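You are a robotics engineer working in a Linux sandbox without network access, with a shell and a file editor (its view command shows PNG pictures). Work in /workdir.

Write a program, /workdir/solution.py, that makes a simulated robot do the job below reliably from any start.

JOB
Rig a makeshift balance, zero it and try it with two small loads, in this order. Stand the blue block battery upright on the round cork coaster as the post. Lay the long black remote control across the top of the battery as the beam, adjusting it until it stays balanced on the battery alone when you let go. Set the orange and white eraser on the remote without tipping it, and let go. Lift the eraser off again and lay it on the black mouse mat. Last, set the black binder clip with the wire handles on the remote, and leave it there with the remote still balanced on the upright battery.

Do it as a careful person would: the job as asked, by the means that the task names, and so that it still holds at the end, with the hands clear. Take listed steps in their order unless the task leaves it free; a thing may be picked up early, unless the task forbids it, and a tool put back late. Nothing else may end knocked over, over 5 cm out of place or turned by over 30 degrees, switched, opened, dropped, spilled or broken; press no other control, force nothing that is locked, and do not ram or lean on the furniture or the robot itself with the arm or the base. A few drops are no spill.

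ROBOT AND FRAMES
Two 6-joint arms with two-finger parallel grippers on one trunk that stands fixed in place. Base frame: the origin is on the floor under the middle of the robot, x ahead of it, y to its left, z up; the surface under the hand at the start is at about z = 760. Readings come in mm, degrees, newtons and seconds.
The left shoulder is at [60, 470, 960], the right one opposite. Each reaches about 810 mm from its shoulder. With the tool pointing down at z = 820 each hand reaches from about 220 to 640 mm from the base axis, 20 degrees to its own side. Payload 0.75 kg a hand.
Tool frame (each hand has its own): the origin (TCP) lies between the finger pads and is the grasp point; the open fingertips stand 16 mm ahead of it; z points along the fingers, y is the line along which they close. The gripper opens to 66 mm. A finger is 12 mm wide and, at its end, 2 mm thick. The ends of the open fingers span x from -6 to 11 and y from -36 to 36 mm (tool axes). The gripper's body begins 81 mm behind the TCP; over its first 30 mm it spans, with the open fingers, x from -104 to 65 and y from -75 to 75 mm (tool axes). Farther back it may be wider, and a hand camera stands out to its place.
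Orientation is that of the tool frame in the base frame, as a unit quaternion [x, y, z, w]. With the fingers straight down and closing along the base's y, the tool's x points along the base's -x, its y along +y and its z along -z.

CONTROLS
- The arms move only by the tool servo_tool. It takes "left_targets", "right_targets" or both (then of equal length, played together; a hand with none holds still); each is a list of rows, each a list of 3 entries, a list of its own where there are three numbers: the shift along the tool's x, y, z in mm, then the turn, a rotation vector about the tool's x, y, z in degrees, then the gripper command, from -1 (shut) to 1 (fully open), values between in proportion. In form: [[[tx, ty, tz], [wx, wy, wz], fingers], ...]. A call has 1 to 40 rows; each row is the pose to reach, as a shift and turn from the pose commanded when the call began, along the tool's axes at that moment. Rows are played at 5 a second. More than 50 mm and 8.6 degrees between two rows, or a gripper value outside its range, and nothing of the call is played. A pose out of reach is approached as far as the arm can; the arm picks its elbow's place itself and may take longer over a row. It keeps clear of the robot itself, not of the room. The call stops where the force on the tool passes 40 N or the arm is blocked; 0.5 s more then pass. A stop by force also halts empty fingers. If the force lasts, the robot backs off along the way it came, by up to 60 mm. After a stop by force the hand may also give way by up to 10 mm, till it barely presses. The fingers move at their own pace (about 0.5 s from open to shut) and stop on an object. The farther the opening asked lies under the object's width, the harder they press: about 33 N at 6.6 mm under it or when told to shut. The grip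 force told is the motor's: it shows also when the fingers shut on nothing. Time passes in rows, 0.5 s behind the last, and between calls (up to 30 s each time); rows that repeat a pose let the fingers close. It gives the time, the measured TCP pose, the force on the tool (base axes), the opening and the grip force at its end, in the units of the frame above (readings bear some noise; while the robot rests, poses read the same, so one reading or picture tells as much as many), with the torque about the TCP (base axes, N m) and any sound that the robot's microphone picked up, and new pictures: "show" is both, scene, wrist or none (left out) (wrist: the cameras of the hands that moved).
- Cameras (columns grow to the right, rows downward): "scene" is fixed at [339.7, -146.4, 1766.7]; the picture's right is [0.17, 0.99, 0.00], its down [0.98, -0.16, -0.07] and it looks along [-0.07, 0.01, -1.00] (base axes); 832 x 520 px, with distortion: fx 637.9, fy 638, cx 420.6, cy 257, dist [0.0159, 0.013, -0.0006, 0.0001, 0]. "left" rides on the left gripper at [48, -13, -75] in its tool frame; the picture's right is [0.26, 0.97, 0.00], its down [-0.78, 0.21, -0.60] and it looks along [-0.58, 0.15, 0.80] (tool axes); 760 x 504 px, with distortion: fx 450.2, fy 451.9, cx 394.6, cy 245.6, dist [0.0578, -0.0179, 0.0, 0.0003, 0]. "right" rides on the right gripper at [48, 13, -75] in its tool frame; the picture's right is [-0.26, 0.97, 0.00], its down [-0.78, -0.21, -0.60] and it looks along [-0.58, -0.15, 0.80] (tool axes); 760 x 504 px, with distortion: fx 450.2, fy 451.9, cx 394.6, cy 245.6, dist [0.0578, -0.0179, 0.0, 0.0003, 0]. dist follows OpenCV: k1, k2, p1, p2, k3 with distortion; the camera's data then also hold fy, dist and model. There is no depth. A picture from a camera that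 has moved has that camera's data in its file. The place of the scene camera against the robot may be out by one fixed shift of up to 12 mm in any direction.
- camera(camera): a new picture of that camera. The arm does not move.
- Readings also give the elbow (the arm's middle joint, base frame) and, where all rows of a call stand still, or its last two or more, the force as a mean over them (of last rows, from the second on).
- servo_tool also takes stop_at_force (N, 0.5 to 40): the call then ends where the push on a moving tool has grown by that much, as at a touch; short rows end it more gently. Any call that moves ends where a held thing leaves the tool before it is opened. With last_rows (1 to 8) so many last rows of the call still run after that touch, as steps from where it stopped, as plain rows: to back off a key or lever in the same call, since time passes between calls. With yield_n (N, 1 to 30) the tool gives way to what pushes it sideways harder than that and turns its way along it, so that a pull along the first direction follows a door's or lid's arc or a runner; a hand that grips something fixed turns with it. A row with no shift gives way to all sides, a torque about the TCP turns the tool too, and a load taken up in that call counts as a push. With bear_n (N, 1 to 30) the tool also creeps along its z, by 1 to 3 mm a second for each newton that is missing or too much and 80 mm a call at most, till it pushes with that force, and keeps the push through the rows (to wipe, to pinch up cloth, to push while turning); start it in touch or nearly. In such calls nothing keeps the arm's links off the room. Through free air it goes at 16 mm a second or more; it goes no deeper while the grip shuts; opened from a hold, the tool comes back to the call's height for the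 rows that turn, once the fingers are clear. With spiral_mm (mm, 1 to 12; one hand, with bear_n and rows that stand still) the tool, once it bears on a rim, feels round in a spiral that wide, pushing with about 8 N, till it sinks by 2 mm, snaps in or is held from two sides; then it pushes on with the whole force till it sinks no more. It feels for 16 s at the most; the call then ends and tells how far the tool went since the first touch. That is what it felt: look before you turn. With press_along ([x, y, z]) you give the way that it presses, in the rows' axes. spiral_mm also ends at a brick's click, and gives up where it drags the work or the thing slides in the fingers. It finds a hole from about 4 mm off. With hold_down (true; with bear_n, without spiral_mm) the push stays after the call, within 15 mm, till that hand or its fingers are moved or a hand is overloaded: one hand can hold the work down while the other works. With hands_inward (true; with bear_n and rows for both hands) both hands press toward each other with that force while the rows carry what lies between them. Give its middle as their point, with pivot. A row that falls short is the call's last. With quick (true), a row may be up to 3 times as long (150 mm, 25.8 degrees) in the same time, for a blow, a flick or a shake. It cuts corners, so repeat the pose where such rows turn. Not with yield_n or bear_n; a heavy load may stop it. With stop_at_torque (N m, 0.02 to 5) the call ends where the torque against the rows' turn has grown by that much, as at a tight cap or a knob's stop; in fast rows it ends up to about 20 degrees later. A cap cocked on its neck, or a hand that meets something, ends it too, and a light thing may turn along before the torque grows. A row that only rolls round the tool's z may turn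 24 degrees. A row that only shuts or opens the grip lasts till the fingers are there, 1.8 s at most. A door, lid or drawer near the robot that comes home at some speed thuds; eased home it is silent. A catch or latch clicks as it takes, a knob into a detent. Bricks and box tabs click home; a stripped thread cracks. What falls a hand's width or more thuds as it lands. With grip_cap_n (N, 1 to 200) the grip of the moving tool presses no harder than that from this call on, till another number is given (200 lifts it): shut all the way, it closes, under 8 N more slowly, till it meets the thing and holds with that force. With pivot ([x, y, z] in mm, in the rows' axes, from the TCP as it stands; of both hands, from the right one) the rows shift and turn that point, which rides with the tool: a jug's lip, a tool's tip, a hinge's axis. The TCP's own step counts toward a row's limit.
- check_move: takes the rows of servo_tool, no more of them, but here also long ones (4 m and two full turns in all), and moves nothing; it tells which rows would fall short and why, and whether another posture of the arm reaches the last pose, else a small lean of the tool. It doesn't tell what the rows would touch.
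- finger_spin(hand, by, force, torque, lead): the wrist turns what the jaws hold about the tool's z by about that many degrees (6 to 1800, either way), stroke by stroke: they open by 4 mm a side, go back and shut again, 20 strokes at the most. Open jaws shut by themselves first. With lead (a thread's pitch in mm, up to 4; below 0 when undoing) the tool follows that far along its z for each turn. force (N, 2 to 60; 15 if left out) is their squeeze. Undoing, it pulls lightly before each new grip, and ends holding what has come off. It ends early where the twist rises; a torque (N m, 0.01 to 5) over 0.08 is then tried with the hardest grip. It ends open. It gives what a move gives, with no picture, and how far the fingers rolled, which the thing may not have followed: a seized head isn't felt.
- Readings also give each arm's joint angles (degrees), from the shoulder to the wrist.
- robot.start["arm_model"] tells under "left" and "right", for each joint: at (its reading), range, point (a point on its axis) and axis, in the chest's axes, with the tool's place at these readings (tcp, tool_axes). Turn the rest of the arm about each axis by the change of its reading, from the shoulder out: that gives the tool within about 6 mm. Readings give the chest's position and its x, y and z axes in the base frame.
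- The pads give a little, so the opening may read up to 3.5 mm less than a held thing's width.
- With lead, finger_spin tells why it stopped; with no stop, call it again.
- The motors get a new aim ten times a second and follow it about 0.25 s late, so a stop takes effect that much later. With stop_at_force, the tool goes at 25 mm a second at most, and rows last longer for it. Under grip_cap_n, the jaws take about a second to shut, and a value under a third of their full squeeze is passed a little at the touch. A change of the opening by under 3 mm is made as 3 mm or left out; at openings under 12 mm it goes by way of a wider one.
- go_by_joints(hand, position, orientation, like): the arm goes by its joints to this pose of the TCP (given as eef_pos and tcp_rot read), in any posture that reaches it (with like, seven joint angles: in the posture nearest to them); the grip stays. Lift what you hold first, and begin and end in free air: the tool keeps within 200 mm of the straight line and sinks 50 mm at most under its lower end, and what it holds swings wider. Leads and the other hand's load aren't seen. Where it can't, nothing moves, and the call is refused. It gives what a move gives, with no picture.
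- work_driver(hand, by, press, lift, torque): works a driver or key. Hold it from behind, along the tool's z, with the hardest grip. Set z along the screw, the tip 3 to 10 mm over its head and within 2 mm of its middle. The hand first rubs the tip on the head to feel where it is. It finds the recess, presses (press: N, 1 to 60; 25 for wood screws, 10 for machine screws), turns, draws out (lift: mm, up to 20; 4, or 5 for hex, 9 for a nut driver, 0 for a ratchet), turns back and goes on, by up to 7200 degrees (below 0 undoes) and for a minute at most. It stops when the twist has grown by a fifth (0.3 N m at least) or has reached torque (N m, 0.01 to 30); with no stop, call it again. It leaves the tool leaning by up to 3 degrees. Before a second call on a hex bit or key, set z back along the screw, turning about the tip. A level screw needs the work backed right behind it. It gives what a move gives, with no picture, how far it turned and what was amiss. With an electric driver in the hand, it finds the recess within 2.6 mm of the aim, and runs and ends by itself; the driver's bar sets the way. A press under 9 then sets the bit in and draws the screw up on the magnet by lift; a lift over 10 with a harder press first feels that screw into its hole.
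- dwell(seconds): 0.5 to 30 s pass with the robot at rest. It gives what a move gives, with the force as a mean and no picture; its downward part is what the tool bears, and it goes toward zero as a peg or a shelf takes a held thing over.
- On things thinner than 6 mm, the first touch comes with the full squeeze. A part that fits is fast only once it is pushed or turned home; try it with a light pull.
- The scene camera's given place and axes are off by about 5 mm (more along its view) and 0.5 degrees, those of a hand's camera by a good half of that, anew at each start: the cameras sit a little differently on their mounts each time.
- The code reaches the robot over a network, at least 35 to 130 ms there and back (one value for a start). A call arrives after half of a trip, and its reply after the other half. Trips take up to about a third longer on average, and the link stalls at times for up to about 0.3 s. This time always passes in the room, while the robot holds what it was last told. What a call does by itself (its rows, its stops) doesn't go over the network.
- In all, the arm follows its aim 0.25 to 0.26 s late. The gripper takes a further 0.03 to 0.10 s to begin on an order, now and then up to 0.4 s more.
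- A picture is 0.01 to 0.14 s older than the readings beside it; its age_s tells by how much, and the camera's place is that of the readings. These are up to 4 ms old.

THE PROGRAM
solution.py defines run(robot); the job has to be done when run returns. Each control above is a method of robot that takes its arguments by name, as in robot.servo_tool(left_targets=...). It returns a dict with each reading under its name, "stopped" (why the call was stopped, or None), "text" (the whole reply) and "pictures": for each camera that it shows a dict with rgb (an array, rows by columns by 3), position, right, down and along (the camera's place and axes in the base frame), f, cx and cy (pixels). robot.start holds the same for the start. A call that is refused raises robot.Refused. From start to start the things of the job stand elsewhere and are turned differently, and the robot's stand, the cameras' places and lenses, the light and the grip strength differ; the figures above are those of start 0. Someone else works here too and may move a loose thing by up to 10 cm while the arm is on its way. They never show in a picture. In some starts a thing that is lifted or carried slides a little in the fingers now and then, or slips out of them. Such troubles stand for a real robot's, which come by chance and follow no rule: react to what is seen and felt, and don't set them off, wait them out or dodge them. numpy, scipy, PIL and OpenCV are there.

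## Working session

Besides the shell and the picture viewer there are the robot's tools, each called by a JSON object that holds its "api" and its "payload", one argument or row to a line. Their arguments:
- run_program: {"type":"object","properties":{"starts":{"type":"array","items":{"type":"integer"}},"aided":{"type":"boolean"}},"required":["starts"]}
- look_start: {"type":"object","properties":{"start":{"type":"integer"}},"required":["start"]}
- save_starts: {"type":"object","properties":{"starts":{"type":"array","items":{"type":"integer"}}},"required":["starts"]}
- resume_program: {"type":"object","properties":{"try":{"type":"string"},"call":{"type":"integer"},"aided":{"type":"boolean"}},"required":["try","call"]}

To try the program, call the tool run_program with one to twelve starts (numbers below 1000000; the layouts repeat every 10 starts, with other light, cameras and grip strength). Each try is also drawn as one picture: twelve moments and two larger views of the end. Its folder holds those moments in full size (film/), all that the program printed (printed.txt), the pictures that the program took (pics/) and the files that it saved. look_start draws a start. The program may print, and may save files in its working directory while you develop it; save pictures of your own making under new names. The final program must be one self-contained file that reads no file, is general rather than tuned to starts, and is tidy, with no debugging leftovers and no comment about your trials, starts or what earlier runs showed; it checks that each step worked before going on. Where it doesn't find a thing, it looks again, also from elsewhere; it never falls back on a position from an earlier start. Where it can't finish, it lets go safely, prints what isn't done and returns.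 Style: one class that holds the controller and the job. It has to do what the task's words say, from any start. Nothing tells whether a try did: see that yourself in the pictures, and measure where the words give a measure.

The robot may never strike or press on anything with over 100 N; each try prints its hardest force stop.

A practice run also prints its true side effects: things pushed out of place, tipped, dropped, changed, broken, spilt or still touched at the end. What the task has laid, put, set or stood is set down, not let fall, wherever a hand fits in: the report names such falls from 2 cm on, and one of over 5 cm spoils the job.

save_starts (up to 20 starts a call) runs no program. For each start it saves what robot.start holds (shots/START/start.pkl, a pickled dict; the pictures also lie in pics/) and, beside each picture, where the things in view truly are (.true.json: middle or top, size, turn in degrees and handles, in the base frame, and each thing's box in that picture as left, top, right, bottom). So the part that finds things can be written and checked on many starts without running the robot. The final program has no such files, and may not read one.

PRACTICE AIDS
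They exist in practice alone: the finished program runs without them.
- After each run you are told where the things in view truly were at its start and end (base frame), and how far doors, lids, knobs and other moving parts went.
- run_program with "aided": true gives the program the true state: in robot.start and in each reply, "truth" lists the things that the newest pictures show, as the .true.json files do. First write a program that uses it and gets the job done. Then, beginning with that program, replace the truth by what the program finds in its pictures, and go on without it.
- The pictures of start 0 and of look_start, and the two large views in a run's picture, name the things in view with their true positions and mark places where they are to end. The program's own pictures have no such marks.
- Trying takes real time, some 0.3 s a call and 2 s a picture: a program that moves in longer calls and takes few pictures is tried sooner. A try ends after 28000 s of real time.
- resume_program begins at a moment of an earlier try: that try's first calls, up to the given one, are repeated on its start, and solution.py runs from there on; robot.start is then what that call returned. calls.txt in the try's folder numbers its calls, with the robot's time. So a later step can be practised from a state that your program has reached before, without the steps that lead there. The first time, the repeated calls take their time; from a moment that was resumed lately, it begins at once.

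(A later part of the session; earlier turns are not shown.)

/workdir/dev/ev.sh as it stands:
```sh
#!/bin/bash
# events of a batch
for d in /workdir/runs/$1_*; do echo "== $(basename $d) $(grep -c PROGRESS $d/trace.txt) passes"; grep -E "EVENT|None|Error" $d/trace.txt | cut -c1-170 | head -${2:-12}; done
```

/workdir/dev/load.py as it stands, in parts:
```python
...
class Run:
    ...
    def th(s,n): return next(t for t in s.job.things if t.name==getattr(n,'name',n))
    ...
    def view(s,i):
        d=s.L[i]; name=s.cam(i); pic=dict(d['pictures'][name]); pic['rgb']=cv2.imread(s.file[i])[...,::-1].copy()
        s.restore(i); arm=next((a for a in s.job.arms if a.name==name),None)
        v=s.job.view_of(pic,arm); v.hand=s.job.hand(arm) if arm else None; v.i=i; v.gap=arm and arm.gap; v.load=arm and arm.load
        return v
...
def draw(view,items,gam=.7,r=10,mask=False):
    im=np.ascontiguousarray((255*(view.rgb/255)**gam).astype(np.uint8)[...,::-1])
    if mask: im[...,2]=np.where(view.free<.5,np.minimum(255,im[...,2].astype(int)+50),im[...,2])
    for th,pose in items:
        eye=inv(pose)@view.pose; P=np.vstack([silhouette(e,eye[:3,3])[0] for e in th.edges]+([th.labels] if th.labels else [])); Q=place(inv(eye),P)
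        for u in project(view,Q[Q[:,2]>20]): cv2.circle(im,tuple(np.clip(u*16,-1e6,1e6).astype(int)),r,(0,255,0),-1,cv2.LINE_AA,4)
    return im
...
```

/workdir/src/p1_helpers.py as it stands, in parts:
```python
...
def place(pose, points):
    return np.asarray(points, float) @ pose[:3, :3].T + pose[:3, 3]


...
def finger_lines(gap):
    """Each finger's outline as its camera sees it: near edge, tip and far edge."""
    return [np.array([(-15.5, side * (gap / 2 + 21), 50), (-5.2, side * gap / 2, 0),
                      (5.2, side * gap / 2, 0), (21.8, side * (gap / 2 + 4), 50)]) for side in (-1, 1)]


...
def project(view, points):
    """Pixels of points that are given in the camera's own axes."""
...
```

{"api": "run_program", "payload": {
  "starts": [120,125,131,132,134,136,137,138],
  "aided": true
}}

```text
start 120: the program ran to its end; ended at 718 s after 355 calls; force stops 0; side effects: none; picture: runs/024_start120/film.png
truly, at the start (base frame, mm): block battery middle [410.0, -180.0, 787.0], turned -90.0 degrees; coaster middle [430.0, -60.0, 766.0], turned -90.0 degrees; remote control middle [290.0, 168.0, 769.0], turned 175.0 degrees; eraser middle [330.0, -50.0, 769.0], turned -90.0 degrees; mouse mat middle [421.0, -143.0, 761.0], turned -91.0 degrees; binder clip middle [330.0, -160.0, 771.0], turned 0.0 degrees; number pad enter key middle [370.0, 47.0, 786.0], slid to -0.0 (shut 0.0, open 4.0); number pad dot key middle [360.0, 66.0, 785.0], slid to -0.0 (shut 0.0, open 4.0); number pad three key middle [379.0, 66.0, 786.0], slid to -0.0 (shut 0.0, open 4.0); number pad two key middle [379.0, 85.0, 786.0], slid to -0.0 (shut 0.0, open 4.0); number pad zero key middle [360.0, 95.0, 785.0], slid to -0.0 (shut 0.0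, open 4.0); number pad six key middle [398.0, 66.0, 787.0], slid to -0.0 (shut 0.0, open 4.0); number pad plus key middle [408.0, 47.0, 788.0], slid to -0.0 (shut 0.0, open 4.0); number pad five key middle [398.0, 85.0, 787.0], slid to -0.0 (shut 0.0, open 4.0); number pad one key middle [379.0, 104.0, 786.0], slid to -0.0 (shut 0.0, open 4.0); number pad nine key middle [417.0, 67.0, 788.0], slid to -0.0 (shut 0.0, open 4.0)
truly, at the end (base frame, mm): block battery middle [433.0, -59.0, 793.0], turned -54.0 degrees; coaster middle [430.0, -60.0, 766.0], turned -90.0 degrees; remote control middle [432.0, -58.0, 826.0], turned -144.0 degrees; eraser middle [421.0, -188.0, 769.0], turned 180.0 degrees; mouse mat middle [422.0, -142.0, 761.0], turned -91.0 degrees; binder clip middle [442.0, -51.0, 841.0], turned -54.0 degrees; space key middle [358.0, 335.0, 785.0], slid to -0.0 (shut 0.0, open 4.0); second alt key middle [358.0, 264.0, 785.0], slid to -0.0 (shut 0.0, open 4.0); n key middle [377.0, 319.0, 786.0], slid to -0.0 (shut 0.0, open 4.0); m key middle [377.0, 300.0, 786.0], slid to -0.0 (shut 0.0, open 4.0); b key middle [377.0, 338.0, 786.0], slid to -0.0 (shut 0.0, open 4.0); comma key middle [377.0, 281.0, 786.0], slid to -0.0 (shut 0.0, open 4.0); fn key middle [358.0, 240.0, 785.0], slid to -0.0 (shut 0.0, open 4.0); v key middle [376.0, 357.0, 786.0], slid to -0.0 (shut 0.0, open 4.0); dot key middle [377.0, 262.0, 786.0], slid to -0.0 (shut 0.0, open 4.0); j key middle [396.0, 309.0, 787.0], slid to -0.0 (shut 0.0, open 4.0)
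truly, parts that move: number pad enter key slides from 0 (shut) to 4 (open) mm: -0 at the start, -0 to -0 on the way, -0 at the end; number pad dot key slides from 0 (shut) to 4 (open) mm: -0 at the start, -0 to -0 on the way, -0 at the end; number pad three key slides from 0 (shut) to 4 (open) mm: -0 at the start, -0 to -0 on the way, -0 at the end; number pad two key slides from 0 (shut) to 4 (open) mm: -0 at the start, -0 to -0 on the way, -0 at the end; number pad zero key slides from 0 (shut) to 4 (open) mm: -0 at the start, -0 to -0 on the way, -0 at the end; number pad six key slides from 0 (shut) to 4 (open) mm: -0 at the start, -0 to -0 on the way, -0 at the end; number pad plus key slides from 0 (shut) to 4 (open) mm: -0 at the start, -0 to -0 on the way, -0 at the end; number pad five key slides from 0 (shut) to 4 (open) mm: -0 at the start, -0 to -0 on the way, -0 at the end
key 281.0
The job is done.
calls 356 pictures 73 real 855 s events 1

start 125: the program ran to its end; ended at 750 s after 362 calls; force stops 0; side effects: none; picture: runs/024_start125/film.png
truly, at the start (base frame, mm): block battery middle [460.0, -130.0, 787.0], turned -90.0 degrees; coaster middle [480.0, -10.0, 766.0], turned -90.0 degrees; remote control middle [336.0, 164.0, 769.0], turned -179.0 degrees; eraser middle [380.0, 0.0, 769.0], turned -90.0 degrees; mouse mat middle [471.0, -93.0, 761.0], turned -91.0 degrees; binder clip middle [380.0, -110.0, 771.0], turned 0.0 degrees; number pad dot key middle [410.0, 116.0, 785.0], slid to -0.0 (shut 0.0, open 4.0); number pad enter key middle [420.0, 97.0, 786.0], slid to -0.0 (shut 0.0, open 4.0); number pad zero key middle [410.0, 145.0, 785.0], slid to -0.0 (shut 0.0, open 4.0); number pad three key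 middle [429.0, 116.0, 786.0], slid to -0.0 (shut 0.0, open 4.0); number pad two key middle [429.0, 135.0, 786.0], slid to -0.0 (shut 0.0, open 4.0); number pad six key middle [448.0, 116.0, 787.0], slid to -0.0 (shut 0.0, open 4.0); number pad one key middle [429.0, 154.0, 786.0], slid to -0.0 (shut 0.0, open 4.0); right key middle [409.0, 178.0, 785.0], slid to -0.0 (shut 0.0, open 4.0); number pad plus key middle [458.0, 97.0, 788.0], slid to -0.0 (shut 0.0, open 4.0); computer glass door middle [599.0, -281.0, 996.0], turned to 0.0 degrees (shut 0.0, open 48.0)
truly, at the end (base frame, mm): block battery middle [482.0, -10.0, 793.0], turned -47.0 degrees; coaster middle [480.0, -11.0, 766.0], turned -90.0 degrees; remote control middle [481.0, -8.0, 826.0], turned -138.0 degrees; eraser middle [471.0, -136.0, 769.0], turned -180.0 degrees; mouse mat middle [472.0, -93.0, 761.0], turned -91.0 degrees; binder clip middle [473.0, -17.0, 841.0], turned 132.0 degrees; second alt key middle [408.0, 314.0, 785.0], slid to -0.0 (shut 0.0, open 4.0); fn key middle [408.0, 290.0, 785.0], slid to -0.0 (shut 0.0, open 4.0); menu key middle [409.0, 266.0, 785.0], slid to -0.0 (shut 0.0, open 4.0); second ctrl key middle [409.0, 242.0, 785.0], slid to -0.0 (shut 0.0, open 4.0); dot key middle [427.0, 311.0, 786.0], slid to -0.0 (shut 0.0, open 4.0); slash key middle [427.0, 292.0, 786.0], slid to -0.0 (shut 0.0, open 4.0); comma key middle [427.0, 331.0, 786.0], slid to -0.0 (shut 0.0, open 4.0); space key middle [408.0, 385.0, 785.0], slid to -0.0 (shut 0.0, open 4.0); m key middle [427.0, 350.0, 786.0], slid to -0.0 (shut 0.0, open 4.0); second shift key middle [428.0, 257.0, 786.0], slid to -0.0 (shut 0.0, open 4.0)
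truly, parts that move: number pad dot key slides from 0 (shut) to 4 (open) mm: -0 at the start, -0 to -0 on the way, -0 at the end; number pad enter key slides from 0 (shut) to 4 (open) mm: -0 at the start, -0 to -0 on the way, -0 at the end; number pad zero key slides from 0 (shut) to 4 (open) mm: -0 at the start, -0 to -0 on the way, -0 at the end; number pad three key slides from 0 (shut) to 4 (open) mm: -0 at the start, -0 to -0 on the way, -0 at the end; number pad two key slides from 0 (shut) to 4 (open) mm: -0 at the start, -0 to -0 on the way, -0 at the end; number pad six key slides from 0 (shut) to 4 (open) mm: -0 at the start, -0 to -0 on the way, -0 at the end; number pad one key slides from 0 (shut) to 4 (open) mm: -0 at the start, -0 to -0 on the way, -0 at the end; right key slides from 0 (shut) to 4 (open) mm: -0 at the start, -0 to -0 on the way, -0 at the end
key 319.9
Setback: stopped in row 14 (left hand): the held thing left the tool; the commanded pose is now the measured one
Setback: the binder clip is not where it was
The job is done.
calls 363 pictures 72 real 857 s events 6

start 131: the program ran to its end; ended at 621 s after 306 calls; force stops 0; side effects: none; picture: runs/024_start131/film.png
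truly, at the start (base frame, mm): block battery middle [410.0, -130.0, 787.0], turned -90.0 degrees; coaster middle [430.0, -10.0, 766.0], turned -90.0 degrees; remote control middle [274.0, 205.0, 769.0], turned 5.0 degrees; eraser middle [330.0, 0.0, 769.0], turned -90.0 degrees; mouse mat middle [421.0, -93.0, 761.0], turned -91.0 degrees; binder clip middle [330.0, -110.0, 771.0], turned 0.0 degrees; number pad plus key middle [408.0, 97.0, 788.0], slid to -0.0 (shut 0.0, open 4.0); number pad minus key middle [436.0, 98.0, 790.0], slid to -0.0 (shut 0.0, open 4.0); number pad nine key middle [417.0, 117.0, 788.0], slid to -0.0 (shut 0.0, open 4.0); number pad star key middle [436.0, 117.0, 790.0], slid to -0.0 (shut 0.0, open 4.0); number pad six key middle [398.0, 116.0, 787.0], slid to -0.0 (shut 0.0, open 4.0); lock key middle [460.0, 98.0, 791.0], slid to -0.0 (shut 0.0, open 4.0); number pad eight key middle [417.0, 136.0, 788.0], slid to -0.0 (shut 0.0, open 4.0); volume up key middle [460.0, 117.0, 791.0], slid to -0.0 (shut 0.0, open 4.0); number pad three key middle [379.0, 116.0, 786.0], slid to -0.0 (shut 0.0, open 4.0); number pad slash key middle [436.0, 136.0, 790.0], slid to -0.0 (shut 0.0, open 4.0)
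truly, at the end (base frame, mm): block battery middle [432.0, -9.0, 793.0], turned -54.0 degrees; coaster middle [431.0, -10.0, 766.0], turned -90.0 degrees; remote control middle [431.0, -7.0, 826.0], turned 36.0 degrees; eraser middle [422.0, -123.0, 769.0], turned 179.0 degrees; mouse mat middle [422.0, -92.0, 761.0], turned -91.0 degrees; binder clip middle [440.0, 0.0, 841.0], turned -54.0 degrees; second alt key middle [358.0, 314.0, 785.0], slid to -0.0 (shut 0.0, open 4.0); fn key middle [358.0, 290.0, 785.0], slid to -0.0 (shut 0.0, open 4.0); menu key middle [359.0, 266.0, 785.0], slid to -0.0 (shut 0.0, open 4.0); dot key middle [377.0, 312.0, 786.0], slid to -0.0 (shut 0.0, open 4.0); slash key middle [377.0, 292.0, 786.0], slid to -0.0 (shut 0.0, open 4.0); comma key middle [377.0, 331.0, 786.0], slid to -0.0 (shut 0.0, open 4.0); second ctrl key middle [359.0, 242.0, 785.0], slid to -0.0 (shut 0.0, open 4.0); m key middle [377.0, 350.0, 786.0], slid to -0.0 (shut 0.0, open 4.0); second shift key middle [378.0, 257.0, 786.0], slid to -0.0 (shut 0.0, open 4.0); space key middle [358.0, 385.0, 785.0], slid to -0.0 (shut 0.0, open 4.0)
truly, parts that move: number pad plus key slides from 0 (shut) to 4 (open) mm: -0 at the start, -0 to -0 on the way, -0 at the end; number pad minus key slides from 0 (shut) to 4 (open) mm: -0 at the start, -0 to -0 on the way, -0 at the end; number pad nine key slides from 0 (shut) to 4 (open) mm: -0 at the start, -0 to -0 on the way, -0 at the end; number pad star key slides from 0 (shut) to 4 (open) mm: -0 at the start, -0 to -0 on the way, -0 at the end; number pad six key slides from 0 (shut) to 4 (open) mm: -0 at the start, -0 to -0 on the way, -0 at the end; lock key slides from 0 (shut) to 4 (open) mm: -0 at the start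, -0 to -0 on the way, -0 at the end; number pad eight key slides from 0 (shut) to 4 (open) mm: -0 at the start, -0 to -0 on the way, -0 at the end; volume up key slides from 0 (shut) to 4 (open) mm: -0 at the start, -0 to -0 on the way, -0 at the end
key 319.4
Setback: stopped in row 10 (right hand): the held thing left the tool; the commanded pose is now the measured one
The job is done.
calls 307 pictures 63 real 755 s events 9

start 132: the program ran to its end; ended at 2504 s after 756 calls; force stops 0; side effects: remote is still touched; picture: runs/024_start132/film.png
truly, at the start (base frame, mm): block battery middle [460.0, -180.0, 787.0], turned -90.0 degrees; coaster middle [480.0, -60.0, 766.0], turned -90.0 degrees; remote control middle [323.0, 170.0, 769.0], turned -175.0 degrees; eraser middle [380.0, -50.0, 769.0], turned -90.0 degrees; mouse mat middle [471.0, -143.0, 761.0], turned -91.0 degrees; binder clip middle [380.0, -160.0, 771.0], turned 0.0 degrees; computer glass door middle [599.0, -331.0, 996.0], turned to 0.0 degrees (shut 0.0, open 48.0); back thumb button middle [539.0, -207.0, 784.0], slid to -0.0 (shut 0.0, open 1.0); number pad dot key middle [410.0, 66.0, 785.0], slid to -0.0 (shut 0.0, open 4.0); forward thumb button middle [538.0, -191.0, 784.0], slid to -0.0 (shut 0.0, open 1.0); number pad zero key middle [410.0, 95.0, 785.0], slid to -0.0 (shut 0.0, open 4.0); number pad enter key middle [420.0, 47.0, 786.0], slid to -0.0 (shut 0.0, open 4.0); right key middle [409.0, 128.0, 785.0], slid to -0.0 (shut 0.0, open 4.0); number pad three key middle [429.0, 66.0, 786.0], slid to -0.0 (shut 0.0, open 4.0); number pad two key middle [429.0, 85.0, 786.0], slid to -0.0 (shut 0.0, open 4.0); number pad one key middle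 [429.0, 104.0, 786.0], slid to -0.0 (shut 0.0, open 4.0)
truly, at the end (base frame, mm): block battery middle [501.0, -57.0, 793.0], turned -88.0 degrees; coaster middle [481.0, -62.0, 766.0], turned -90.0 degrees; remote control middle [182.0, -24.0, 123.0], turned -27.0 degrees; eraser middle [373.0, -50.0, 769.0], turned -80.0 degrees; mouse mat middle [472.0, -143.0, 761.0], turned -91.0 degrees; binder clip middle [380.0, -160.0, 771.0], turned 0.0 degrees; space key middle [408.0, 335.0, 785.0], slid to -0.0 (shut 0.0, open 4.0); second alt key middle [408.0, 264.0, 785.0], slid to -0.0 (shut 0.0, open 4.0); fn key middle [408.0, 240.0, 785.0], slid to -0.0 (shut 0.0, open 4.0); n key middle [427.0, 319.0, 786.0], slid to -0.0 (shut 0.0, open 4.0); m key middle [427.0, 300.0, 786.0], slid to -0.0 (shut 0.0, open 4.0); b key middle [427.0, 338.0, 786.0], slid to -0.0 (shut 0.0, open 4.0); comma key middle [427.0, 281.0, 786.0], slid to -0.0 (shut 0.0, open 4.0); v key middle [426.0, 357.0, 786.0], slid to -0.0 (shut 0.0, open 4.0); dot key middle [427.0, 261.0, 786.0], slid to -0.0 (shut 0.0, open 4.0); menu key middle [409.0, 216.0, 785.0], slid to -0.0 (shut 0.0, open 4.0)
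truly, parts that move: computer glass door turns from 0 (shut) to 48 (open) degrees: 0 at the start, 0 to 0 on the way, 0 at the end; back thumb button slides from 0 (shut) to 1 (open) mm: -0 at the start, -0 to -0 on the way, -0 at the end; number pad dot key slides from 0 (shut) to 4 (open) mm: -0 at the start, -0 to -0 on the way, -0 at the end; forward thumb button slides from 0 (shut) to 1 (open) mm: -0 at the start, -0 to -0 on the way, -0 at the end; number pad zero key slides from 0 (shut) to 4 (open) mm: -0 at the start, -0 to -0 on the way, -0 at the end; number pad enter key slides from 0 (shut) to 4 (open) mm: -0 at the start, -0 to -0 on the way, -0 at the end; right key slides from 0 (shut) to 4 (open) mm: -0 at the start, -0 to -0 on the way, -0 at the end; number pad three key slides from 0 (shut) to 4 (open) mm: -0 at the start, -0 to -0 on the way, -0 at the end
key 331.2
Setback: stopped in row 17 (left hand): the held thing left the tool; the commanded pose is now the measured one
Setback: the remote control has slid too far in the fingers
Setback: stopped in row 15 (left hand): the held thing left the tool; the commanded pose is now the measured one
Setback: the remote control was not found
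Setback: the remote control was not found
Setback: the remote control was not found
Setback: the remote control was not found
Setback: the remote control was not found
Setback: the remote control was not found
Not done: balance the remote on the battery; set the eraser on the remote; lay the eraser on the mouse mat; set the binder clip on the remote.
calls 757 pictures 183 real 3302 s events 28

start 134: the program ran to its end; ended at 597 s after 282 calls; force stops 0; side effects: none; picture: runs/024_start134/film.png
truly, at the start (base frame, mm): block battery middle [410.0, -130.0, 787.0], turned -90.0 degrees; coaster middle [430.0, -10.0, 766.0], turned -90.0 degrees; remote control middle [279.0, 190.0, 769.0], turned -172.0 degrees; eraser middle [330.0, 0.0, 769.0], turned -90.0 degrees; mouse mat middle [422.0, -93.0, 761.0], turned -91.0 degrees; binder clip middle [330.0, -110.0, 771.0], turned 0.0 degrees; computer glass door middle [549.0, -281.0, 996.0], turned to 0.0 degrees (shut 0.0, open 48.0); number pad dot key middle [360.0, 116.0, 785.0], slid to -0.0 (shut 0.0, open 4.0); number pad enter key middle [370.0, 97.0, 786.0], slid to -0.0 (shut 0.0, open 4.0); number pad zero key middle [360.0, 145.0, 785.0], slid to -0.0 (shut 0.0, open 4.0); number pad three key middle [379.0, 116.0, 786.0], slid to -0.0 (shut 0.0, open 4.0); number pad two key middle [379.0, 135.0, 786.0], slid to -0.0 (shut 0.0, open 4.0); number pad six key middle [398.0, 117.0, 787.0], slid to -0.0 (shut 0.0, open 4.0); number pad one key middle [379.0, 154.0, 786.0], slid to -0.0 (shut 0.0, open 4.0); number pad plus key middle [408.0, 98.0, 788.0], slid to -0.0 (shut 0.0, open 4.0); right key middle [359.0, 178.0, 785.0], slid to -0.0 (shut 0.0, open 4.0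)
truly, at the end (base frame, mm): block battery middle [431.0, -9.0, 793.0], turned -52.0 degrees; coaster middle [430.0, -10.0, 766.0], turned -90.0 degrees; remote control middle [431.0, -9.0, 826.0], turned -142.0 degrees; eraser middle [421.0, -138.0, 769.0], turned -180.0 degrees; mouse mat middle [422.0, -92.0, 761.0], turned -91.0 degrees; binder clip middle [440.0, 0.0, 841.0], turned -51.0 degrees; second alt key middle [358.0, 314.0, 785.0], slid to -0.0 (shut 0.0, open 4.0); fn key middle [358.0, 290.0, 785.0], slid to -0.0 (shut 0.0, open 4.0); menu key middle [359.0, 266.0, 785.0], slid to -0.0 (shut 0.0, open 4.0); dot key middle [377.0, 312.0, 786.0], slid to -0.0 (shut 0.0, open 4.0); comma key middle [377.0, 331.0, 786.0], slid to -0.0 (shut 0.0, open 4.0); slash key middle [377.0, 293.0, 786.0], slid to -0.0 (shut 0.0, open 4.0); m key middle [377.0, 350.0, 786.0], slid to -0.0 (shut 0.0, open 4.0); second ctrl key middle [359.0, 242.0, 785.0], slid to -0.0 (shut 0.0, open 4.0); space key middle [357.0, 385.0, 785.0], slid to -0.0 (shut 0.0, open 4.0); n key middle [377.0, 369.0, 786.0], slid to -0.0 (shut 0.0, open 4.0)
truly, parts that move: computer glass door turns from 0 (shut) to 48 (open) degrees: 0 at the start, 0 to 0 on the way, 0 at the end; number pad dot key slides from 0 (shut) to 4 (open) mm: -0 at the start, -0 to -0 on the way, -0 at the end; number pad enter key slides from 0 (shut) to 4 (open) mm: -0 at the start, -0 to -0 on the way, -0 at the end; number pad zero key slides from 0 (shut) to 4 (open) mm: -0 at the start, -0 to -0 on the way, -0 at the end; number pad three key slides from 0 (shut) to 4 (open) mm: -0 at the start, -0 to -0 on the way, -0 at the end; number pad two key slides from 0 (shut) to 4 (open) mm: -0 at the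 start, -0 to -0 on the way, -0 at the end; number pad six key slides from 0 (shut) to 4 (open) mm: -0 at the start, -0 to -0 on the way, -0 at the end; number pad one key slides from 0 (shut) to 4 (open) mm: -0 at the start, -0 to -0 on the way, -0 at the end
key 312.7
Setback: the remote control is not where it was
The job is done.
calls 283 pictures 64 real 695 s events 3

start 136: the program ran to its end; ended at 550 s after 278 calls; force stops 0; side effects: none; picture: runs/024_start136/film.png
truly, at the start (base frame, mm): block battery middle [410.0, -130.0, 787.0], turned -90.0 degrees; coaster middle [430.0, -10.0, 766.0], turned -90.0 degrees; remote control middle [285.0, 171.0, 769.0], turned 175.0 degrees; eraser middle [330.0, 0.0, 769.0], turned -90.0 degrees; mouse mat middle [422.0, -93.0, 761.0], turned -91.0 degrees; binder clip middle [330.0, -110.0, 771.0], turned 0.0 degrees; number pad dot key middle [360.0, 116.0, 785.0], slid to -0.0 (shut 0.0, open 4.0); number pad enter key middle [370.0, 97.0, 786.0], slid to -0.0 (shut 0.0, open 4.0); number pad zero key middle [360.0, 145.0, 785.0], slid to -0.0 (shut 0.0, open 4.0); number pad three key middle [379.0, 116.0, 786.0], slid to -0.0 (shut 0.0, open 4.0); number pad two key middle [379.0, 135.0, 786.0], slid to -0.0 (shut 0.0, open 4.0); number pad one key middle [379.0, 154.0, 786.0], slid to -0.0 (shut 0.0, open 4.0); number pad six key middle [398.0, 117.0, 787.0], slid to -0.0 (shut 0.0, open 4.0); number pad five key middle [398.0, 136.0, 787.0], slid to -0.0 (shut 0.0, open 4.0); number pad four key middle [398.0, 155.0, 787.0], slid to -0.0 (shut 0.0, open 4.0); number pad plus key middle [408.0, 98.0, 788.0], slid to -0.0 (shut 0.0, open 4.0)
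truly, at the end (base frame, mm): block battery middle [430.0, -10.0, 793.0], turned -52.0 degrees; coaster middle [430.0, -10.0, 766.0], turned -90.0 degrees; remote control middle [430.0, -9.0, 826.0], turned -142.0 degrees; eraser middle [422.0, -138.0, 769.0], turned 180.0 degrees; mouse mat middle [422.0, -93.0, 761.0], turned -91.0 degrees; binder clip middle [438.0, -2.0, 841.0], turned -52.0 degrees; second alt key middle [358.0, 314.0, 785.0], slid to -0.0 (shut 0.0, open 4.0); fn key middle [358.0, 290.0, 785.0], slid to -0.0 (shut 0.0, open 4.0); menu key middle [359.0, 266.0, 785.0], slid to -0.0 (shut 0.0, open 4.0); dot key middle [377.0, 312.0, 786.0], slid to -0.0 (shut 0.0, open 4.0); slash key middle [377.0, 293.0, 786.0], slid to -0.0 (shut 0.0, open 4.0); comma key middle [377.0, 331.0, 786.0], slid to -0.0 (shut 0.0, open 4.0); second ctrl key middle [359.0, 242.0, 785.0], slid to -0.0 (shut 0.0, open 4.0); m key middle [377.0, 350.0, 786.0], slid to -0.0 (shut 0.0, open 4.0); second shift key middle [378.0, 257.0, 786.0], slid to -0.0 (shut 0.0, open 4.0); space key middle [357.0, 385.0, 785.0], slid to -0.0 (shut 0.0, open 4.0)
truly, parts that move: number pad dot key slides from 0 (shut) to 4 (open) mm: -0 at the start, -0 to -0 on the way, -0 at the end; number pad enter key slides from 0 (shut) to 4 (open) mm: -0 at the start, -0 to -0 on the way, -0 at the end; number pad zero key slides from 0 (shut) to 4 (open) mm: -0 at the start, -0 to -0 on the way, -0 at the end; number pad three key slides from 0 (shut) to 4 (open) mm: -0 at the start, -0 to -0 on the way, -0 at the end; number pad two key slides from 0 (shut) to 4 (open) mm: -0 at the start, -0 to -0 on the way, -0 at the end; number pad one key slides from 0 (shut) to 4 (open) mm: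 -0 at the start, -0 to -0 on the way, -0 at the end; number pad six key slides from 0 (shut) to 4 (open) mm: -0 at the start, -0 to -0 on the way, -0 at the end; number pad five key slides from 0 (shut) to 4 (open) mm: -0 at the start, -0 to -0 on the way, -0 at the end
key 307.4
The job is done.
calls 279 pictures 59 real 687 s events 2

start 137: the program ran to its end; ended at 547 s after 275 calls; force stops 0; side effects: none; picture: runs/024_start137/film.png
truly, at the start (base frame, mm): block battery middle [460.0, -130.0, 787.0], turned -90.0 degrees; coaster middle [480.0, -10.0, 766.0], turned -90.0 degrees; remote control middle [330.0, 177.0, 769.0], turned 5.0 degrees; eraser middle [380.0, 0.0, 769.0], turned -90.0 degrees; mouse mat middle [471.0, -93.0, 761.0], turned -91.0 degrees; binder clip middle [380.0, -110.0, 771.0], turned 0.0 degrees; number pad dot key middle [410.0, 116.0, 785.0], slid to -0.0 (shut 0.0, open 4.0); number pad zero key middle [410.0, 145.0, 785.0], slid to -0.0 (shut 0.0, open 4.0); number pad enter key middle [420.0, 97.0, 786.0], slid to -0.0 (shut 0.0, open 4.0); right key middle [409.0, 178.0, 785.0], slid to -0.0 (shut 0.0, open 4.0); number pad three key middle [429.0, 116.0, 786.0], slid to -0.0 (shut 0.0, open 4.0); number pad two key middle [429.0, 135.0, 786.0], slid to -0.0 (shut 0.0, open 4.0); number pad one key middle [429.0, 154.0, 786.0], slid to -0.0 (shut 0.0, open 4.0); down key middle [409.0, 197.0, 785.0], slid to -0.0 (shut 0.0, open 4.0); number pad six key middle [448.0, 116.0, 787.0], slid to -0.0 (shut 0.0, open 4.0); number pad five key middle [448.0, 135.0, 787.0], slid to -0.0 (shut 0.0, open 4.0)
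truly, at the end (base frame, mm): block battery middle [483.0, -11.0, 793.0], turned -48.0 degrees; coaster middle [481.0, -10.0, 766.0], turned -90.0 degrees; remote control middle [482.0, -10.0, 826.0], turned 42.0 degrees; eraser middle [472.0, -137.0, 769.0], turned -179.0 degrees; mouse mat middle [472.0, -93.0, 761.0], turned -91.0 degrees; binder clip middle [491.0, -2.0, 841.0], turned -48.0 degrees; second alt key middle [408.0, 314.0, 785.0], slid to -0.0 (shut 0.0, open 4.0); fn key middle [408.0, 290.0, 785.0], slid to -0.0 (shut 0.0, open 4.0); menu key middle [409.0, 266.0, 785.0], slid to -0.0 (shut 0.0, open 4.0); second ctrl key middle [409.0, 242.0, 785.0], slid to -0.0 (shut 0.0, open 4.0); dot key middle [427.0, 311.0, 786.0], slid to -0.0 (shut 0.0, open 4.0); space key middle [408.0, 385.0, 785.0], slid to -0.0 (shut 0.0, open 4.0); slash key middle [427.0, 292.0, 786.0], slid to -0.0 (shut 0.0, open 4.0); comma key middle [427.0, 331.0, 786.0], slid to -0.0 (shut 0.0, open 4.0); m key middle [427.0, 350.0, 786.0], slid to -0.0 (shut 0.0, open 4.0); second shift key middle [428.0, 257.0, 786.0], slid to -0.0 (shut 0.0, open 4.0)
truly, parts that move: number pad dot key slides from 0 (shut) to 4 (open) mm: -0 at the start, -0 to -0 on the way, -0 at the end; number pad zero key slides from 0 (shut) to 4 (open) mm: -0 at the start, -0 to -0 on the way, -0 at the end; number pad enter key slides from 0 (shut) to 4 (open) mm: -0 at the start, -0 to -0 on the way, -0 at the end; right key slides from 0 (shut) to 4 (open) mm: -0 at the start, -0 to -0 on the way, -0 at the end; number pad three key slides from 0 (shut) to 4 (open) mm: -0 at the start, -0 to -0 on the way, -0 at the end; number pad two key slides from 0 (shut) to 4 (open) mm: -0 at the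 start, -0 to -0 on the way, -0 at the end; number pad one key slides from 0 (shut) to 4 (open) mm: -0 at the start, -0 to -0 on the way, -0 at the end; down key slides from 0 (shut) to 4 (open) mm: -0 at the start, -0 to -0 on the way, -0 at the end
key 306.6
The job is done.
calls 276 pictures 59 real 650 s events 0

start 138: the program ran to its end; ended at 574 s after 278 calls; force stops 0; side effects: none; picture: runs/024_start138/film.png
truly, at the start (base frame, mm): block battery middle [460.0, -130.0, 787.0], turned -90.0 degrees; coaster middle [480.0, -10.0, 766.0], turned -90.0 degrees; remote control middle [329.0, 173.0, 769.0], turned -169.0 degrees; eraser middle [380.0, 0.0, 769.0], turned -90.0 degrees; mouse mat middle [471.0, -93.0, 761.0], turned -91.0 degrees; binder clip middle [380.0, -110.0, 771.0], turned 0.0 degrees; number pad zero key middle [410.0, 145.0, 785.0], slid to -0.0 (shut 0.0, open 4.0); number pad two key middle [429.0, 135.0, 786.0], slid to -0.0 (shut 0.0, open 4.0); number pad dot key middle [410.0, 116.0, 785.0], slid to -0.0 (shut 0.0, open 4.0); number pad one key middle [429.0, 154.0, 786.0], slid to -0.0 (shut 0.0, open 4.0); number pad three key middle [429.0, 116.0, 786.0], slid to -0.0 (shut 0.0, open 4.0); number pad five key middle [448.0, 135.0, 787.0], slid to -0.0 (shut 0.0, open 4.0); right key middle [409.0, 178.0, 785.0], slid to -0.0 (shut 0.0, open 4.0); number pad enter key middle [420.0, 97.0, 786.0], slid to -0.0 (shut 0.0, open 4.0); number pad four key middle [448.0, 155.0, 787.0], slid to -0.0 (shut 0.0, open 4.0); number pad six key middle [448.0, 116.0, 787.0], slid to -0.0 (shut 0.0, open 4.0)
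truly, at the end (base frame, mm): block battery middle [481.0, -9.0, 793.0], turned -48.0 degrees; coaster middle [480.0, -10.0, 766.0], turned -90.0 degrees; remote control middle [480.0, -8.0, 826.0], turned -138.0 degrees; eraser middle [470.0, -123.0, 769.0], turned 180.0 degrees; mouse mat middle [472.0, -93.0, 761.0], turned -91.0 degrees; binder clip middle [489.0, 0.0, 841.0], turned -48.0 degrees; second alt key middle [408.0, 314.0, 785.0], slid to -0.0 (shut 0.0, open 4.0); fn key middle [408.0, 290.0, 785.0], slid to -0.0 (shut 0.0, open 4.0); menu key middle [409.0, 266.0, 785.0], slid to -0.0 (shut 0.0, open 4.0); second ctrl key middle [409.0, 242.0, 785.0], slid to -0.0 (shut 0.0, open 4.0); dot key middle [427.0, 311.0, 786.0], slid to -0.0 (shut 0.0, open 4.0); slash key middle [427.0, 292.0, 786.0], slid to -0.0 (shut 0.0, open 4.0); comma key middle [427.0, 331.0, 786.0], slid to -0.0 (shut 0.0, open 4.0); space key middle [408.0, 385.0, 785.0], slid to -0.0 (shut 0.0, open 4.0); m key middle [427.0, 350.0, 786.0], slid to -0.0 (shut 0.0, open 4.0); second shift key middle [428.0, 257.0, 786.0], slid to -0.0 (shut 0.0, open 4.0)
truly, parts that move: number pad zero key slides from 0 (shut) to 4 (open) mm: -0 at the start, -0 to -0 on the way, -0 at the end; number pad two key slides from 0 (shut) to 4 (open) mm: -0 at the start, -0 to -0 on the way, -0 at the end; number pad dot key slides from 0 (shut) to 4 (open) mm: -0 at the start, -0 to -0 on the way, -0 at the end; number pad one key slides from 0 (shut) to 4 (open) mm: -0 at the start, -0 to -0 on the way, -0 at the end; number pad three key slides from 0 (shut) to 4 (open) mm: -0 at the start, -0 to -0 on the way, -0 at the end; number pad five key slides from 0 (shut) to 4 (open) mm: -0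 at the start, -0 to -0 on the way, -0 at the end; right key slides from 0 (shut) to 4 (open) mm: -0 at the start, -0 to -0 on the way, -0 at the end; number pad enter key slides from 0 (shut) to 4 (open) mm: -0 at the start, -0 to -0 on the way, -0 at the end
key 295.5
The job is done.
calls 279 pictures 59 real 671 s events 0
```

```bash
cd /workdir; dev/ev.sh 024 14 | grep -v "spot" | cut -c1-150; sed -n 18,75p runs/024_start132/trace.txt | cut -c1-170
```

```text
== 024_start120 8 passes
EVENT 83 177s PREMOVED battery
== 024_start125 9 passes
EVENT 122 256s STOP stopped in row 14 (left hand): the held thing left the tool; the commanded pose is now the measured one
EVENT 122 256s SLID remote control [-41.0   9.0 -17.0] tilt 0>1 yaw -179.0>-168.0 at [340.0, 115.0, 770.0]
EVENT 172 364s SLID remote control [-2.0 -1.0 -5.0] tilt 0>1 yaw -168.0>-138.0 at [480.0, -7.0, 837.0]
EVENT 201 406s MOVED battery [ 1.0 -4.0  0.0] tilt 1>0 yaw -47.0>-47.0 at [483.0, -11.0, 793.0]
EVENT 205 409s refit remote control [-0.4  0.0 -5.2 -0.2  0.5  0.0]
EVENT 299 608s MOVED binder clip [ 18.0 -62.0   0.0] tilt 0>0 yaw 0.0>0.0 at [398.0, -172.0, 771.0]
300   608   measure right binder clip 0.00 None
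== 024_start131 8 passes
EVENT 154 328s STOP stopped in row 10 (right hand): the held thing left the tool; the commanded pose is now the measured one
EVENT 154 328s SLID eraser [ -3.0   1.0 -10.0] tilt 0>0 yaw -90.0>-90.0 at [328.0, -3.0, 769.0]
EVENT 208 424s MOVED remote control [ 1.0 -0.0  0.0] tilt 0>6 yaw 36.0>36.0 at [430.0, -8.0, 826.0]
EVENT 208 424s MOVED eraser [-0.0 -2.0  0.0] tilt 0>6 yaw -144.0>-144.0 at [429.0, -9.0, 840.0]
EVENT 209 427s MOVED remote control [ 0.0  1.0  0.0] tilt 6>0 yaw 36.0>36.0 at [430.0, -7.0, 826.0]
EVENT 209 427s MOVED eraser [ 2.0  2.0  0.0] tilt 6>0 yaw -144.0>-144.0 at [431.0, -7.0, 840.0]
EVENT 274 559s SLID binder clip [-2.0 -0.0 -4.0] tilt 0>4 yaw 0.0>0.0 at [329.0, -111.0, 783.0]
EVENT 275 559s refit binder clip [-0.7 -0.2 -4.2  0.1  3.5  0.1]
EVENT 277 572s SLID binder clip [-0.0  0.0 -0.0] tilt 4>4 yaw 0.0>-54.0 at [442.0, 0.0, 858.0]
== 024_start132 6 passes
EVENT 116 271s refit remote control [ 9.9 -0.9 -4.2  0.2 -2.7 -0.1]
EVENT 142 298s refit remote control [ 2.9 -0.6  1.9  0.4 -1.7  1.2]
EVENT 144 301s MOVED battery [ 23.0   2.0   0.0] tilt 0>0 yaw -52.0>-48.0 at [504.0, -58.0, 793.0]
EVENT 144 301s MOVED remote control [-14.0 -35.0 -49.0] tilt 0>0 yaw -140.0>-161.0 at [457.0, -87.0, 777.0]
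EVENT 167 377s SLID remote control [-17.0  -1.0 -18.0] tilt 0>24 yaw -158.0>-159.0 at [451.0, -80.0, 806.0]
EVENT 169 388s STOP stopped in row 17 (left hand): the held thing left the tool; the commanded pose is now the measured one
EVENT 169 388s SLID remote control [-31.0  -9.0 -44.0] tilt 22>2 yaw -159.0>-156.0 at [321.0, 70.0, 770.0]
176   408   measure right battery 0.15 None
EVENT 205 456s refit remote control [ 2.0 -3.6 -0.2  0.8 -3.5  1.1]
EVENT 220 477s SLID remote control [-1.0 -0.0  1.0] tilt 4>1 yaw -155.0>-175.0 at [323.0, 171.0, 769.0]
EVENT 313 662s refit remote control [ 8.2 -1.7 -2.3  0.5 -1.1  0.3]
EVENT 339 691s SLID remote control [ 1.0  1.0  1.0] tilt -1>6 yaw -174.0>-142.0 at [469.0, -53.0, 825.0]
EVENT 344 696s SLID remote control [ 0.0 -1.0  2.0] tilt 5>11 yaw -142.0>-142.0 at [468.0, -53.0, 825.0]
== 024_start134 8 passes
EVENT 95 214s MOVED remote control [ 20.0  43.0   0.0] tilt 0>0 yaw -172.0>-171.0 at [299.0, 233.0, 769.0]
 96   214   measure left remote control 0.30 None
EVENT 138 311s SLID remote control [-0.0 -0.0 -4.0] tilt 0>0 yaw -172.0>-152.0 at [298.0, 25.0, 813.0]
EVENT 143 325s refit remote control [ 0.9  0.3 -7.1 -0.1 -0.5  0.1]
== 024_start136 7 passes
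EVENT 63 148s SLID battery [-1.0  2.0 -4.0] tilt 0>2 yaw -90.0>-52.0 at [432.0, -9.0, 808.0]
EVENT 64 148s refit battery [-0.4 -0.1 -3.8 -0.4  1.1 -0.2]
== 024_start137 7 passes
== 024_start138 7 passes
 65   157   measure right coaster 0.90 at [483.8 -57.2 763.2] -5 tilt 0.1 | true-est [ 0.8  0.9 -0.2] yaw 5 tilt 0
 76   170 touch 8 steps [ 1.3  0.1  4.3] > [ 0.6 -0.3  0.5]
 77   170   load battery gap 25.70 loose 0.87 at [484.4 -57.1 769.7] -141 tilt 0.2 | true-est [-1.5  0.2 -0.7] yaw -1 tilt 0
 77   170      tight 0.84
 77   170   measure right coaster 0.85 at [483.8 -56.9 763.1] -4 tilt 0.1 | true-est [ 0.8  0.6 -0.1] yaw 5 tilt 0
 83   182   spot right battery 0.91/0.54/0.56 at [485.3 -57.1 769.2] 39 tilt 0.1 | true-est [ 0.8  0.3 -0.2] yaw -0 tilt 0
 83   182 PROGRESS 2
 85   192 plan remote control 0.00 cost 21 lean 36 heading -86>-51 strain 0 0
 88   202   measure left battery 0.98 at [483.8 -55.9 768.8] 39 tilt 0.1 | true-est [ 1.2 -1.5  0.2] yaw -0 tilt 0
 91   212   spot left remote control 0.98 at [ 326.8  172.5  760.5] -85 tilt 0.0 | true-est [-0.2 -0.5  0.0] yaw 0 tilt 0
 91   212 plan remote control 0.00 cost 21 lean 36 heading -85>-51 strain 0 0
 94   222   measure left remote control 0.87 at [ 326.4  170.9  760.3] -85 tilt 0.1 | true-est [-1.7 -0.0  0.2] yaw 0 tilt 0
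101   234   measure left remote control 0.87 at [ 326.7  171.0  760.7] -85 tilt 0.2 | true-est [-1.6 -0.3 -0.2] yaw 0 tilt 0
106   239 touch 5 steps [-0.4 -0.3  1.8] > [-0.5 -1.1  1.1]
109   244   load remote control gap 45.20 loose 0.63 at [ 325.6  171.7  776.9] -85 tilt 0.5 | true-est [-1.3 -4.3 -0.5] yaw 1 tilt 0
109   244      tight 0.71
116   271   load remote control gap 45.20 loose 0.51 at [489.5 -65.0 832.4] -51 tilt 2.8 | true-est [-10.4  -2.7   4.7] yaw 2 tilt 0
116   271      tight 0.32
EVENT 116 271s refit remote control [ 9.9 -0.9 -4.2  0.2 -2.7 -0.1]
117   271   measure right battery 0.89 at [484.9 -57.6 768.7] 38 tilt 0.1 | true-est [ 1.4  0.5  0.3] yaw 0 tilt 0
141   298 touch 19 steps [ 1.7 -0.0  3.8] > [-0.9  0.8 -5.4]
142   298   load remote control gap 45.20 loose 0.60 at [485.2 -57.3 813.7] -50 tilt 1.1 | true-est [-12.8  -1.6   4.0] yaw 1 tilt 0
142   298      tight 0.31
EVENT 142 298s refit remote control [ 2.9 -0.6  1.9  0.4 -1.7  1.2]
143   298   measure right battery 0.94 at [486.4 -57.1 768.6] 34 tilt 0.1 | true-est [-0.2  1.0  0.4] yaw 4 tilt 0
EVENT 144 301s MOVED battery [ 23.0   2.0   0.0] tilt 0>0 yaw -52.0>-48.0 at [504.0, -58.0, 793.0]
EVENT 144 301s MOVED remote control [-14.0 -35.0 -49.0] tilt 0>0 yaw -140.0>-161.0 at [457.0, -87.0, 777.0]
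149   317   spot right remote control 0.68 at [463.2 -84.3 768.6] -71 tilt 0.0 | true-est [-1.2 -1.0 -0.1] yaw -0 tilt 0
151   322   spot right remote control 0.75 at [463.2 -83.4 768.6] -71 tilt 0.0 | true-est [-0.3 -1.4 -0.1] yaw 0 tilt 0
154   336   spot left remote control 0.29/0.41 None
156   351   spot left remote control 0.74 at [463.6 -84.4 768.7] -71 tilt 0.0 | true-est [-1.4 -1.4 -0.2] yaw -0 tilt 0
156   351 plan remote control -45.00 cost 397 lean 27 heading -71>-85 strain 0 0
159   361   measure left remote control 0.78 at [463.4 -86.4 768.6] -71 tilt 0.0 | true-est [-3.2 -0.5 -0.1] yaw 0 tilt 0
163   368   measure left remote control 0.74 at [463.4 -86.3 769.2] -71 tilt 0.0 | true-est [-3.1 -0.5 -0.7] yaw 0 tilt 0
166   373   load remote control gap 43.70 loose 0.72 at [462.0 -84.6 773.0] -70 tilt 0.9 | true-est [-1.7 -1.6 -2.5] yaw 3 tilt 3
166   373      tight 0.59
EVENT 167 377s SLID remote control [-17.0  -1.0 -18.0] tilt 0>24 yaw -158.0>-159.0 at [451.0, -80.0, 806.0]
EVENT 169 388s STOP stopped in row 17 (left hand): the held thing left the tool; the commanded pose is now the measured one
169   388 clear hands
EVENT 169 388s SLID remote control [-31.0  -9.0 -44.0] tilt 22>2 yaw -159.0>-156.0 at [321.0, 70.0, 770.0]
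176   408   measure right battery 0.15 None
180   420   spot left remote control 0.87 at [ 326.2   70.8  760.5] -66 tilt 0.1 | true-est [-2.2 -0.5  1.0] yaw 0 tilt 3
180   420 plan remote control 0.00 cost 0 lean 15 heading -66>-85 strain 0 0
183   428   measure left remote control 0.76 at [ 325.2   71.0  761.2] -66 tilt 0.1 | true-est [-1.6  0.3  0.3] yaw 1 tilt 3
189   439   measure left remote control 0.65 at [ 324.7   71.4  761.9] -66 tilt 0.2 | true-est [-1.1  0.6 -0.4] yaw 1 tilt 3
202   450 touch 13 steps [-0.7  0.4  1.7] > [-4.7  0.6 -8.9]
205   456   load remote control gap 46.00 loose 0.76 at [ 319.8   70.6  771.1] -65 tilt 2.5 | true-est [-2.3 -0.0 -0.5] yaw 1 tilt 4
205   456      tight 0.26
EVENT 205 456s refit remote control [ 2.0 -3.6 -0.2  0.8 -3.5  1.1]
208   463   load remote control gap 46.00 loose 0.79 at [ 327.0  169.1  782.1] -85 tilt 0.8 | true-est [-2.6 -0.5 -0.6] yaw 1 tilt 4
208   463      tight 0.80
EVENT 220 477s SLID remote control [-1.0 -0.0  1.0] tilt 4>1 yaw -155.0>-175.0 at [323.0, 171.0, 769.0]
221   478 touch 11 steps [ 0.4  0.6  3.8] > [ 0.3  0.0 -1.0]
222   478   load remote control gap 45.60 loose 0.82 at [ 326.9  170.6  759.7] -85 tilt 0.9 | true-est [-2.1 -0.5  0.8] yaw -0 tilt 1
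222   478      tight 0.82
229   501   spot right battery 0.92/0.58/0.48 at [508.7 -54.6 769.2] 41 tilt 0.0 | true-est [ 0.2  0.3 -0.2] yaw 1 tilt 0
229   501 PROGRESS 1
231   505   spot right coaster 0.81 at [485.1 -56.6 762.8] -1 tilt 0.1 | true-est [-0.4  0.3  0.2] yaw 1 tilt 0
```

```bash
cd /workdir/dev; head -17 ../runs/024_start132/trace.txt | cut -c1-200; grep -h -E "^ *[0-9]+ +[0-9]+ (left|right) \[" ../runs/02[1-4]*/trace.txt | sed 's/\[.*\] \[/[/' | sort -k3,3 | awk '{$1="";$2="";print}' | paste - - | head -30; cat > t_v.py <<'E'
from load import *
R=Run('024_start132'); j=R.job
ims=[]
for i in (101,109,116,142):
    v=R.view(i); th=j.remote
    im=draw(v,[(th,th.pose)],mask=True)
    for line in finger_lines(v.gap):
        u=project(v,place(j.left.fingers,line)); cv2.polylines(im,[np.int32(u)],False,(0,255,255),1)
    ims.append(im)
cv2.imwrite('/tmp/a.png',np.vstack([np.hstack(ims[:2]),np.hstack(ims[2:])]))
E
python3 t_v.py
```

```text
  0     0 PROGRESS 0
  0     0 clear hands
 46   113 left [ 0.2  0.1  0.0 -1.5 -0.7 -1.7  0.2 -1.5 -1.4  0.0 -0.0 -0.0  2.3  3.9  4.4 -0.1  0.1  0.0] [ -0.1   0.7 -10.5   0.0   0.4   1.0]
 46   113 right [ 1.3  0.1 -0.1 -3.2 -2.7 -2.5 -0.0  1.5 -3.2  0.1  0.2  0.1 -2.6  1.6 -1.5  0.2  0.0  0.0] [-0.4  3.1 -1.2 -0.4 -0.4  0.1]
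 46   113 views 14 [(0.73, 0.89), (0.68, 0.92), (0.73, 0.89), (0.66, 0.81), (0.65, 0.91), (0.64, 0.91), (0.7, 0.84), (0.8, 0.84), (0.81, 0.68), (0.82, 0.84), (0.91, 0.86), (0.9, 0.88), (0.8, 0.82), (0
 46   113 frame off [ 4.7  3.6 -0.0] 0.36
 46   113 PROGRESS 1
 48   119   spot right coaster 0.87 at [485.0 -55.8 762.9] -5 tilt 0.1 | true-est [-0.3 -0.6  0.1] yaw 6 tilt 0
 51   124   spot right battery 0.98/0.41/0.41 at [ 465.5 -177.1  763.4] -179 tilt 0.1 | true-est [ 0.0 -0.7 -0.4] yaw -0 tilt 0
 51   124 plan battery 0.00 cost 0 lean 15 heading 1>39 strain 0 0
 51   124 plan battery 0.00 cost 0 lean 15 heading 1>39 strain 0 0
 55   135   measure right battery 0.95 at [ 465.0 -176.4  763.2] -179 tilt 0.1 | true-est [-0.5  0.1 -0.2] yaw -0 tilt 0
 59   142   measure right battery 0.81 at [ 465.1 -176.2  762.7] -179 tilt 0.2 | true-est [-0.3  0.3  0.3] yaw -0 tilt 0
 62   148   load battery gap 25.70 loose 0.85 at [ 464.1 -177.4  775.4] -180 tilt 0.6 | true-est [-0.4  0.1  0.6] yaw -0 tilt 1
 62   148      tight 0.84
 65   157   load battery gap 25.70 loose 0.88 at [484.4 -56.9 786.6] -141 tilt 0.3 | true-est [-1.9 -0.4 -0.6] yaw -1 tilt 1
 65   157      tight 0.85
  left [-5.3 1.4 -4.5 -0.1 0.3 -0.1]	  left [ 0.1 0.6 -3.9 0.4 -0.3 -0.0]
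  left [ 2.1 1.1 -3.3 0.2 -0.3 0.0]	  left [-2.7 3.0 -4.2 0.2 0.2 -0.3]
  left [ 0.3 3.0 0.1 -0.1 -0.6 0.3]	  left [-0.5 0.8 -0.4 0.2 -0.1 -0.3]
  left [-1.4 1.0 -1.7 0.3 -0.1 0.1]	  left [-4.2 -0.2 5.6 0.4 -0.1 -0.2]
  left [ 1.4 -2.2 -2.2 0.1 -0.2 -0.2]	  left [-1.4 1.0 -1.7 0.3 -0.1 0.1]
  left [-4.2 -0.2 5.6 0.4 -0.1 -0.2]	  left [ 7.4 -0.1 -7.4 0.3 -0.5 -0.2]
  left [-5.1 -0.5 -2.1 0.0 0.2 -0.1]	  left [-4.2 -0.2 5.6 0.4 -0.1 -0.2]
  left [-1.3 1.0 -1.7 0.3 -0.1 0.1]	  left [-5.1 -0.5 -2.1 -0.0 0.2 -0.1]
  left [ 0.7 -0.4 -1.1 0.1 -0.5 0.0]	  left [ -0.1 0.7 -10.5 0.0 0.4 1.0]
  left [ 4.8 1.7 -0.8 0.1 -0.2 -0.4]	  left [-1.2 -0.7 0.3 -0.0 -0.1 -0.1]
  left [-2.6 -0.4 -0.3 0.3 0.2 0.2]	  left [-2.6 -0.4 -0.3 0.3 0.2 0.2]
  right [-5.5 -1.3 3.9 -0.4 -0.0 0.3]	  right [ 1.1 1.6 -1.3 0.1 -0.2 0.0]
  right [ 2.1 -0.7 -2.0 -0.3 -0.7 -0.3]	  right [-2.3 -2.0 -4.3 -0.4 0.5 -0.1]
  right [ 1.5 -5.4 -6.1 -0.7 -0.2 0.1]	  right [ 3.2 -2.5 -4.6 -0.3 -0.1 -0.0]
  right [-2.1 0.1 -3.0 -0.1 0.2 0.4]	  right [ 0.2 0.3 -0.8 -0.5 -0.3 -0.1]
  right [ 0.2 0.3 -0.8 -0.6 -0.3 -0.1]	  right [ 3.2 -2.5 -4.6 -0.3 -0.1 -0.0]
  right [-0.0 -1.5 -6.6 -0.6 -0.4 0.2]	  right [ 1.1 3.3 -4.2 -0.0 -0.4 -0.1]
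  right [ 1.4 5.2 1.6 -0.1 -0.3 0.2]	  right [ 0.2 0.3 -0.8 -0.6 -0.3 -0.1]
  right [ 3.2 -2.5 -4.6 -0.3 -0.0 -0.0]	  right [ 1.4 5.2 1.6 -0.0 -0.3 0.2]
  right [ 1.3 1.0 0.5 -0.4 0.0 -0.1]	  right [-0.4 3.1 -1.2 -0.4 -0.4 0.1]
  right [ 0.2 -2.5 -3.8 -0.6 -0.4 0.1]	  right [-2.3 -0.0 0.4 -0.4 -0.1 -0.0]
  right [ 3.6 -2.0 -1.4 -0.3 -0.6 0.2]	  right [ 3.6 -2.0 -1.4 -0.3 -0.6 0.2]
```

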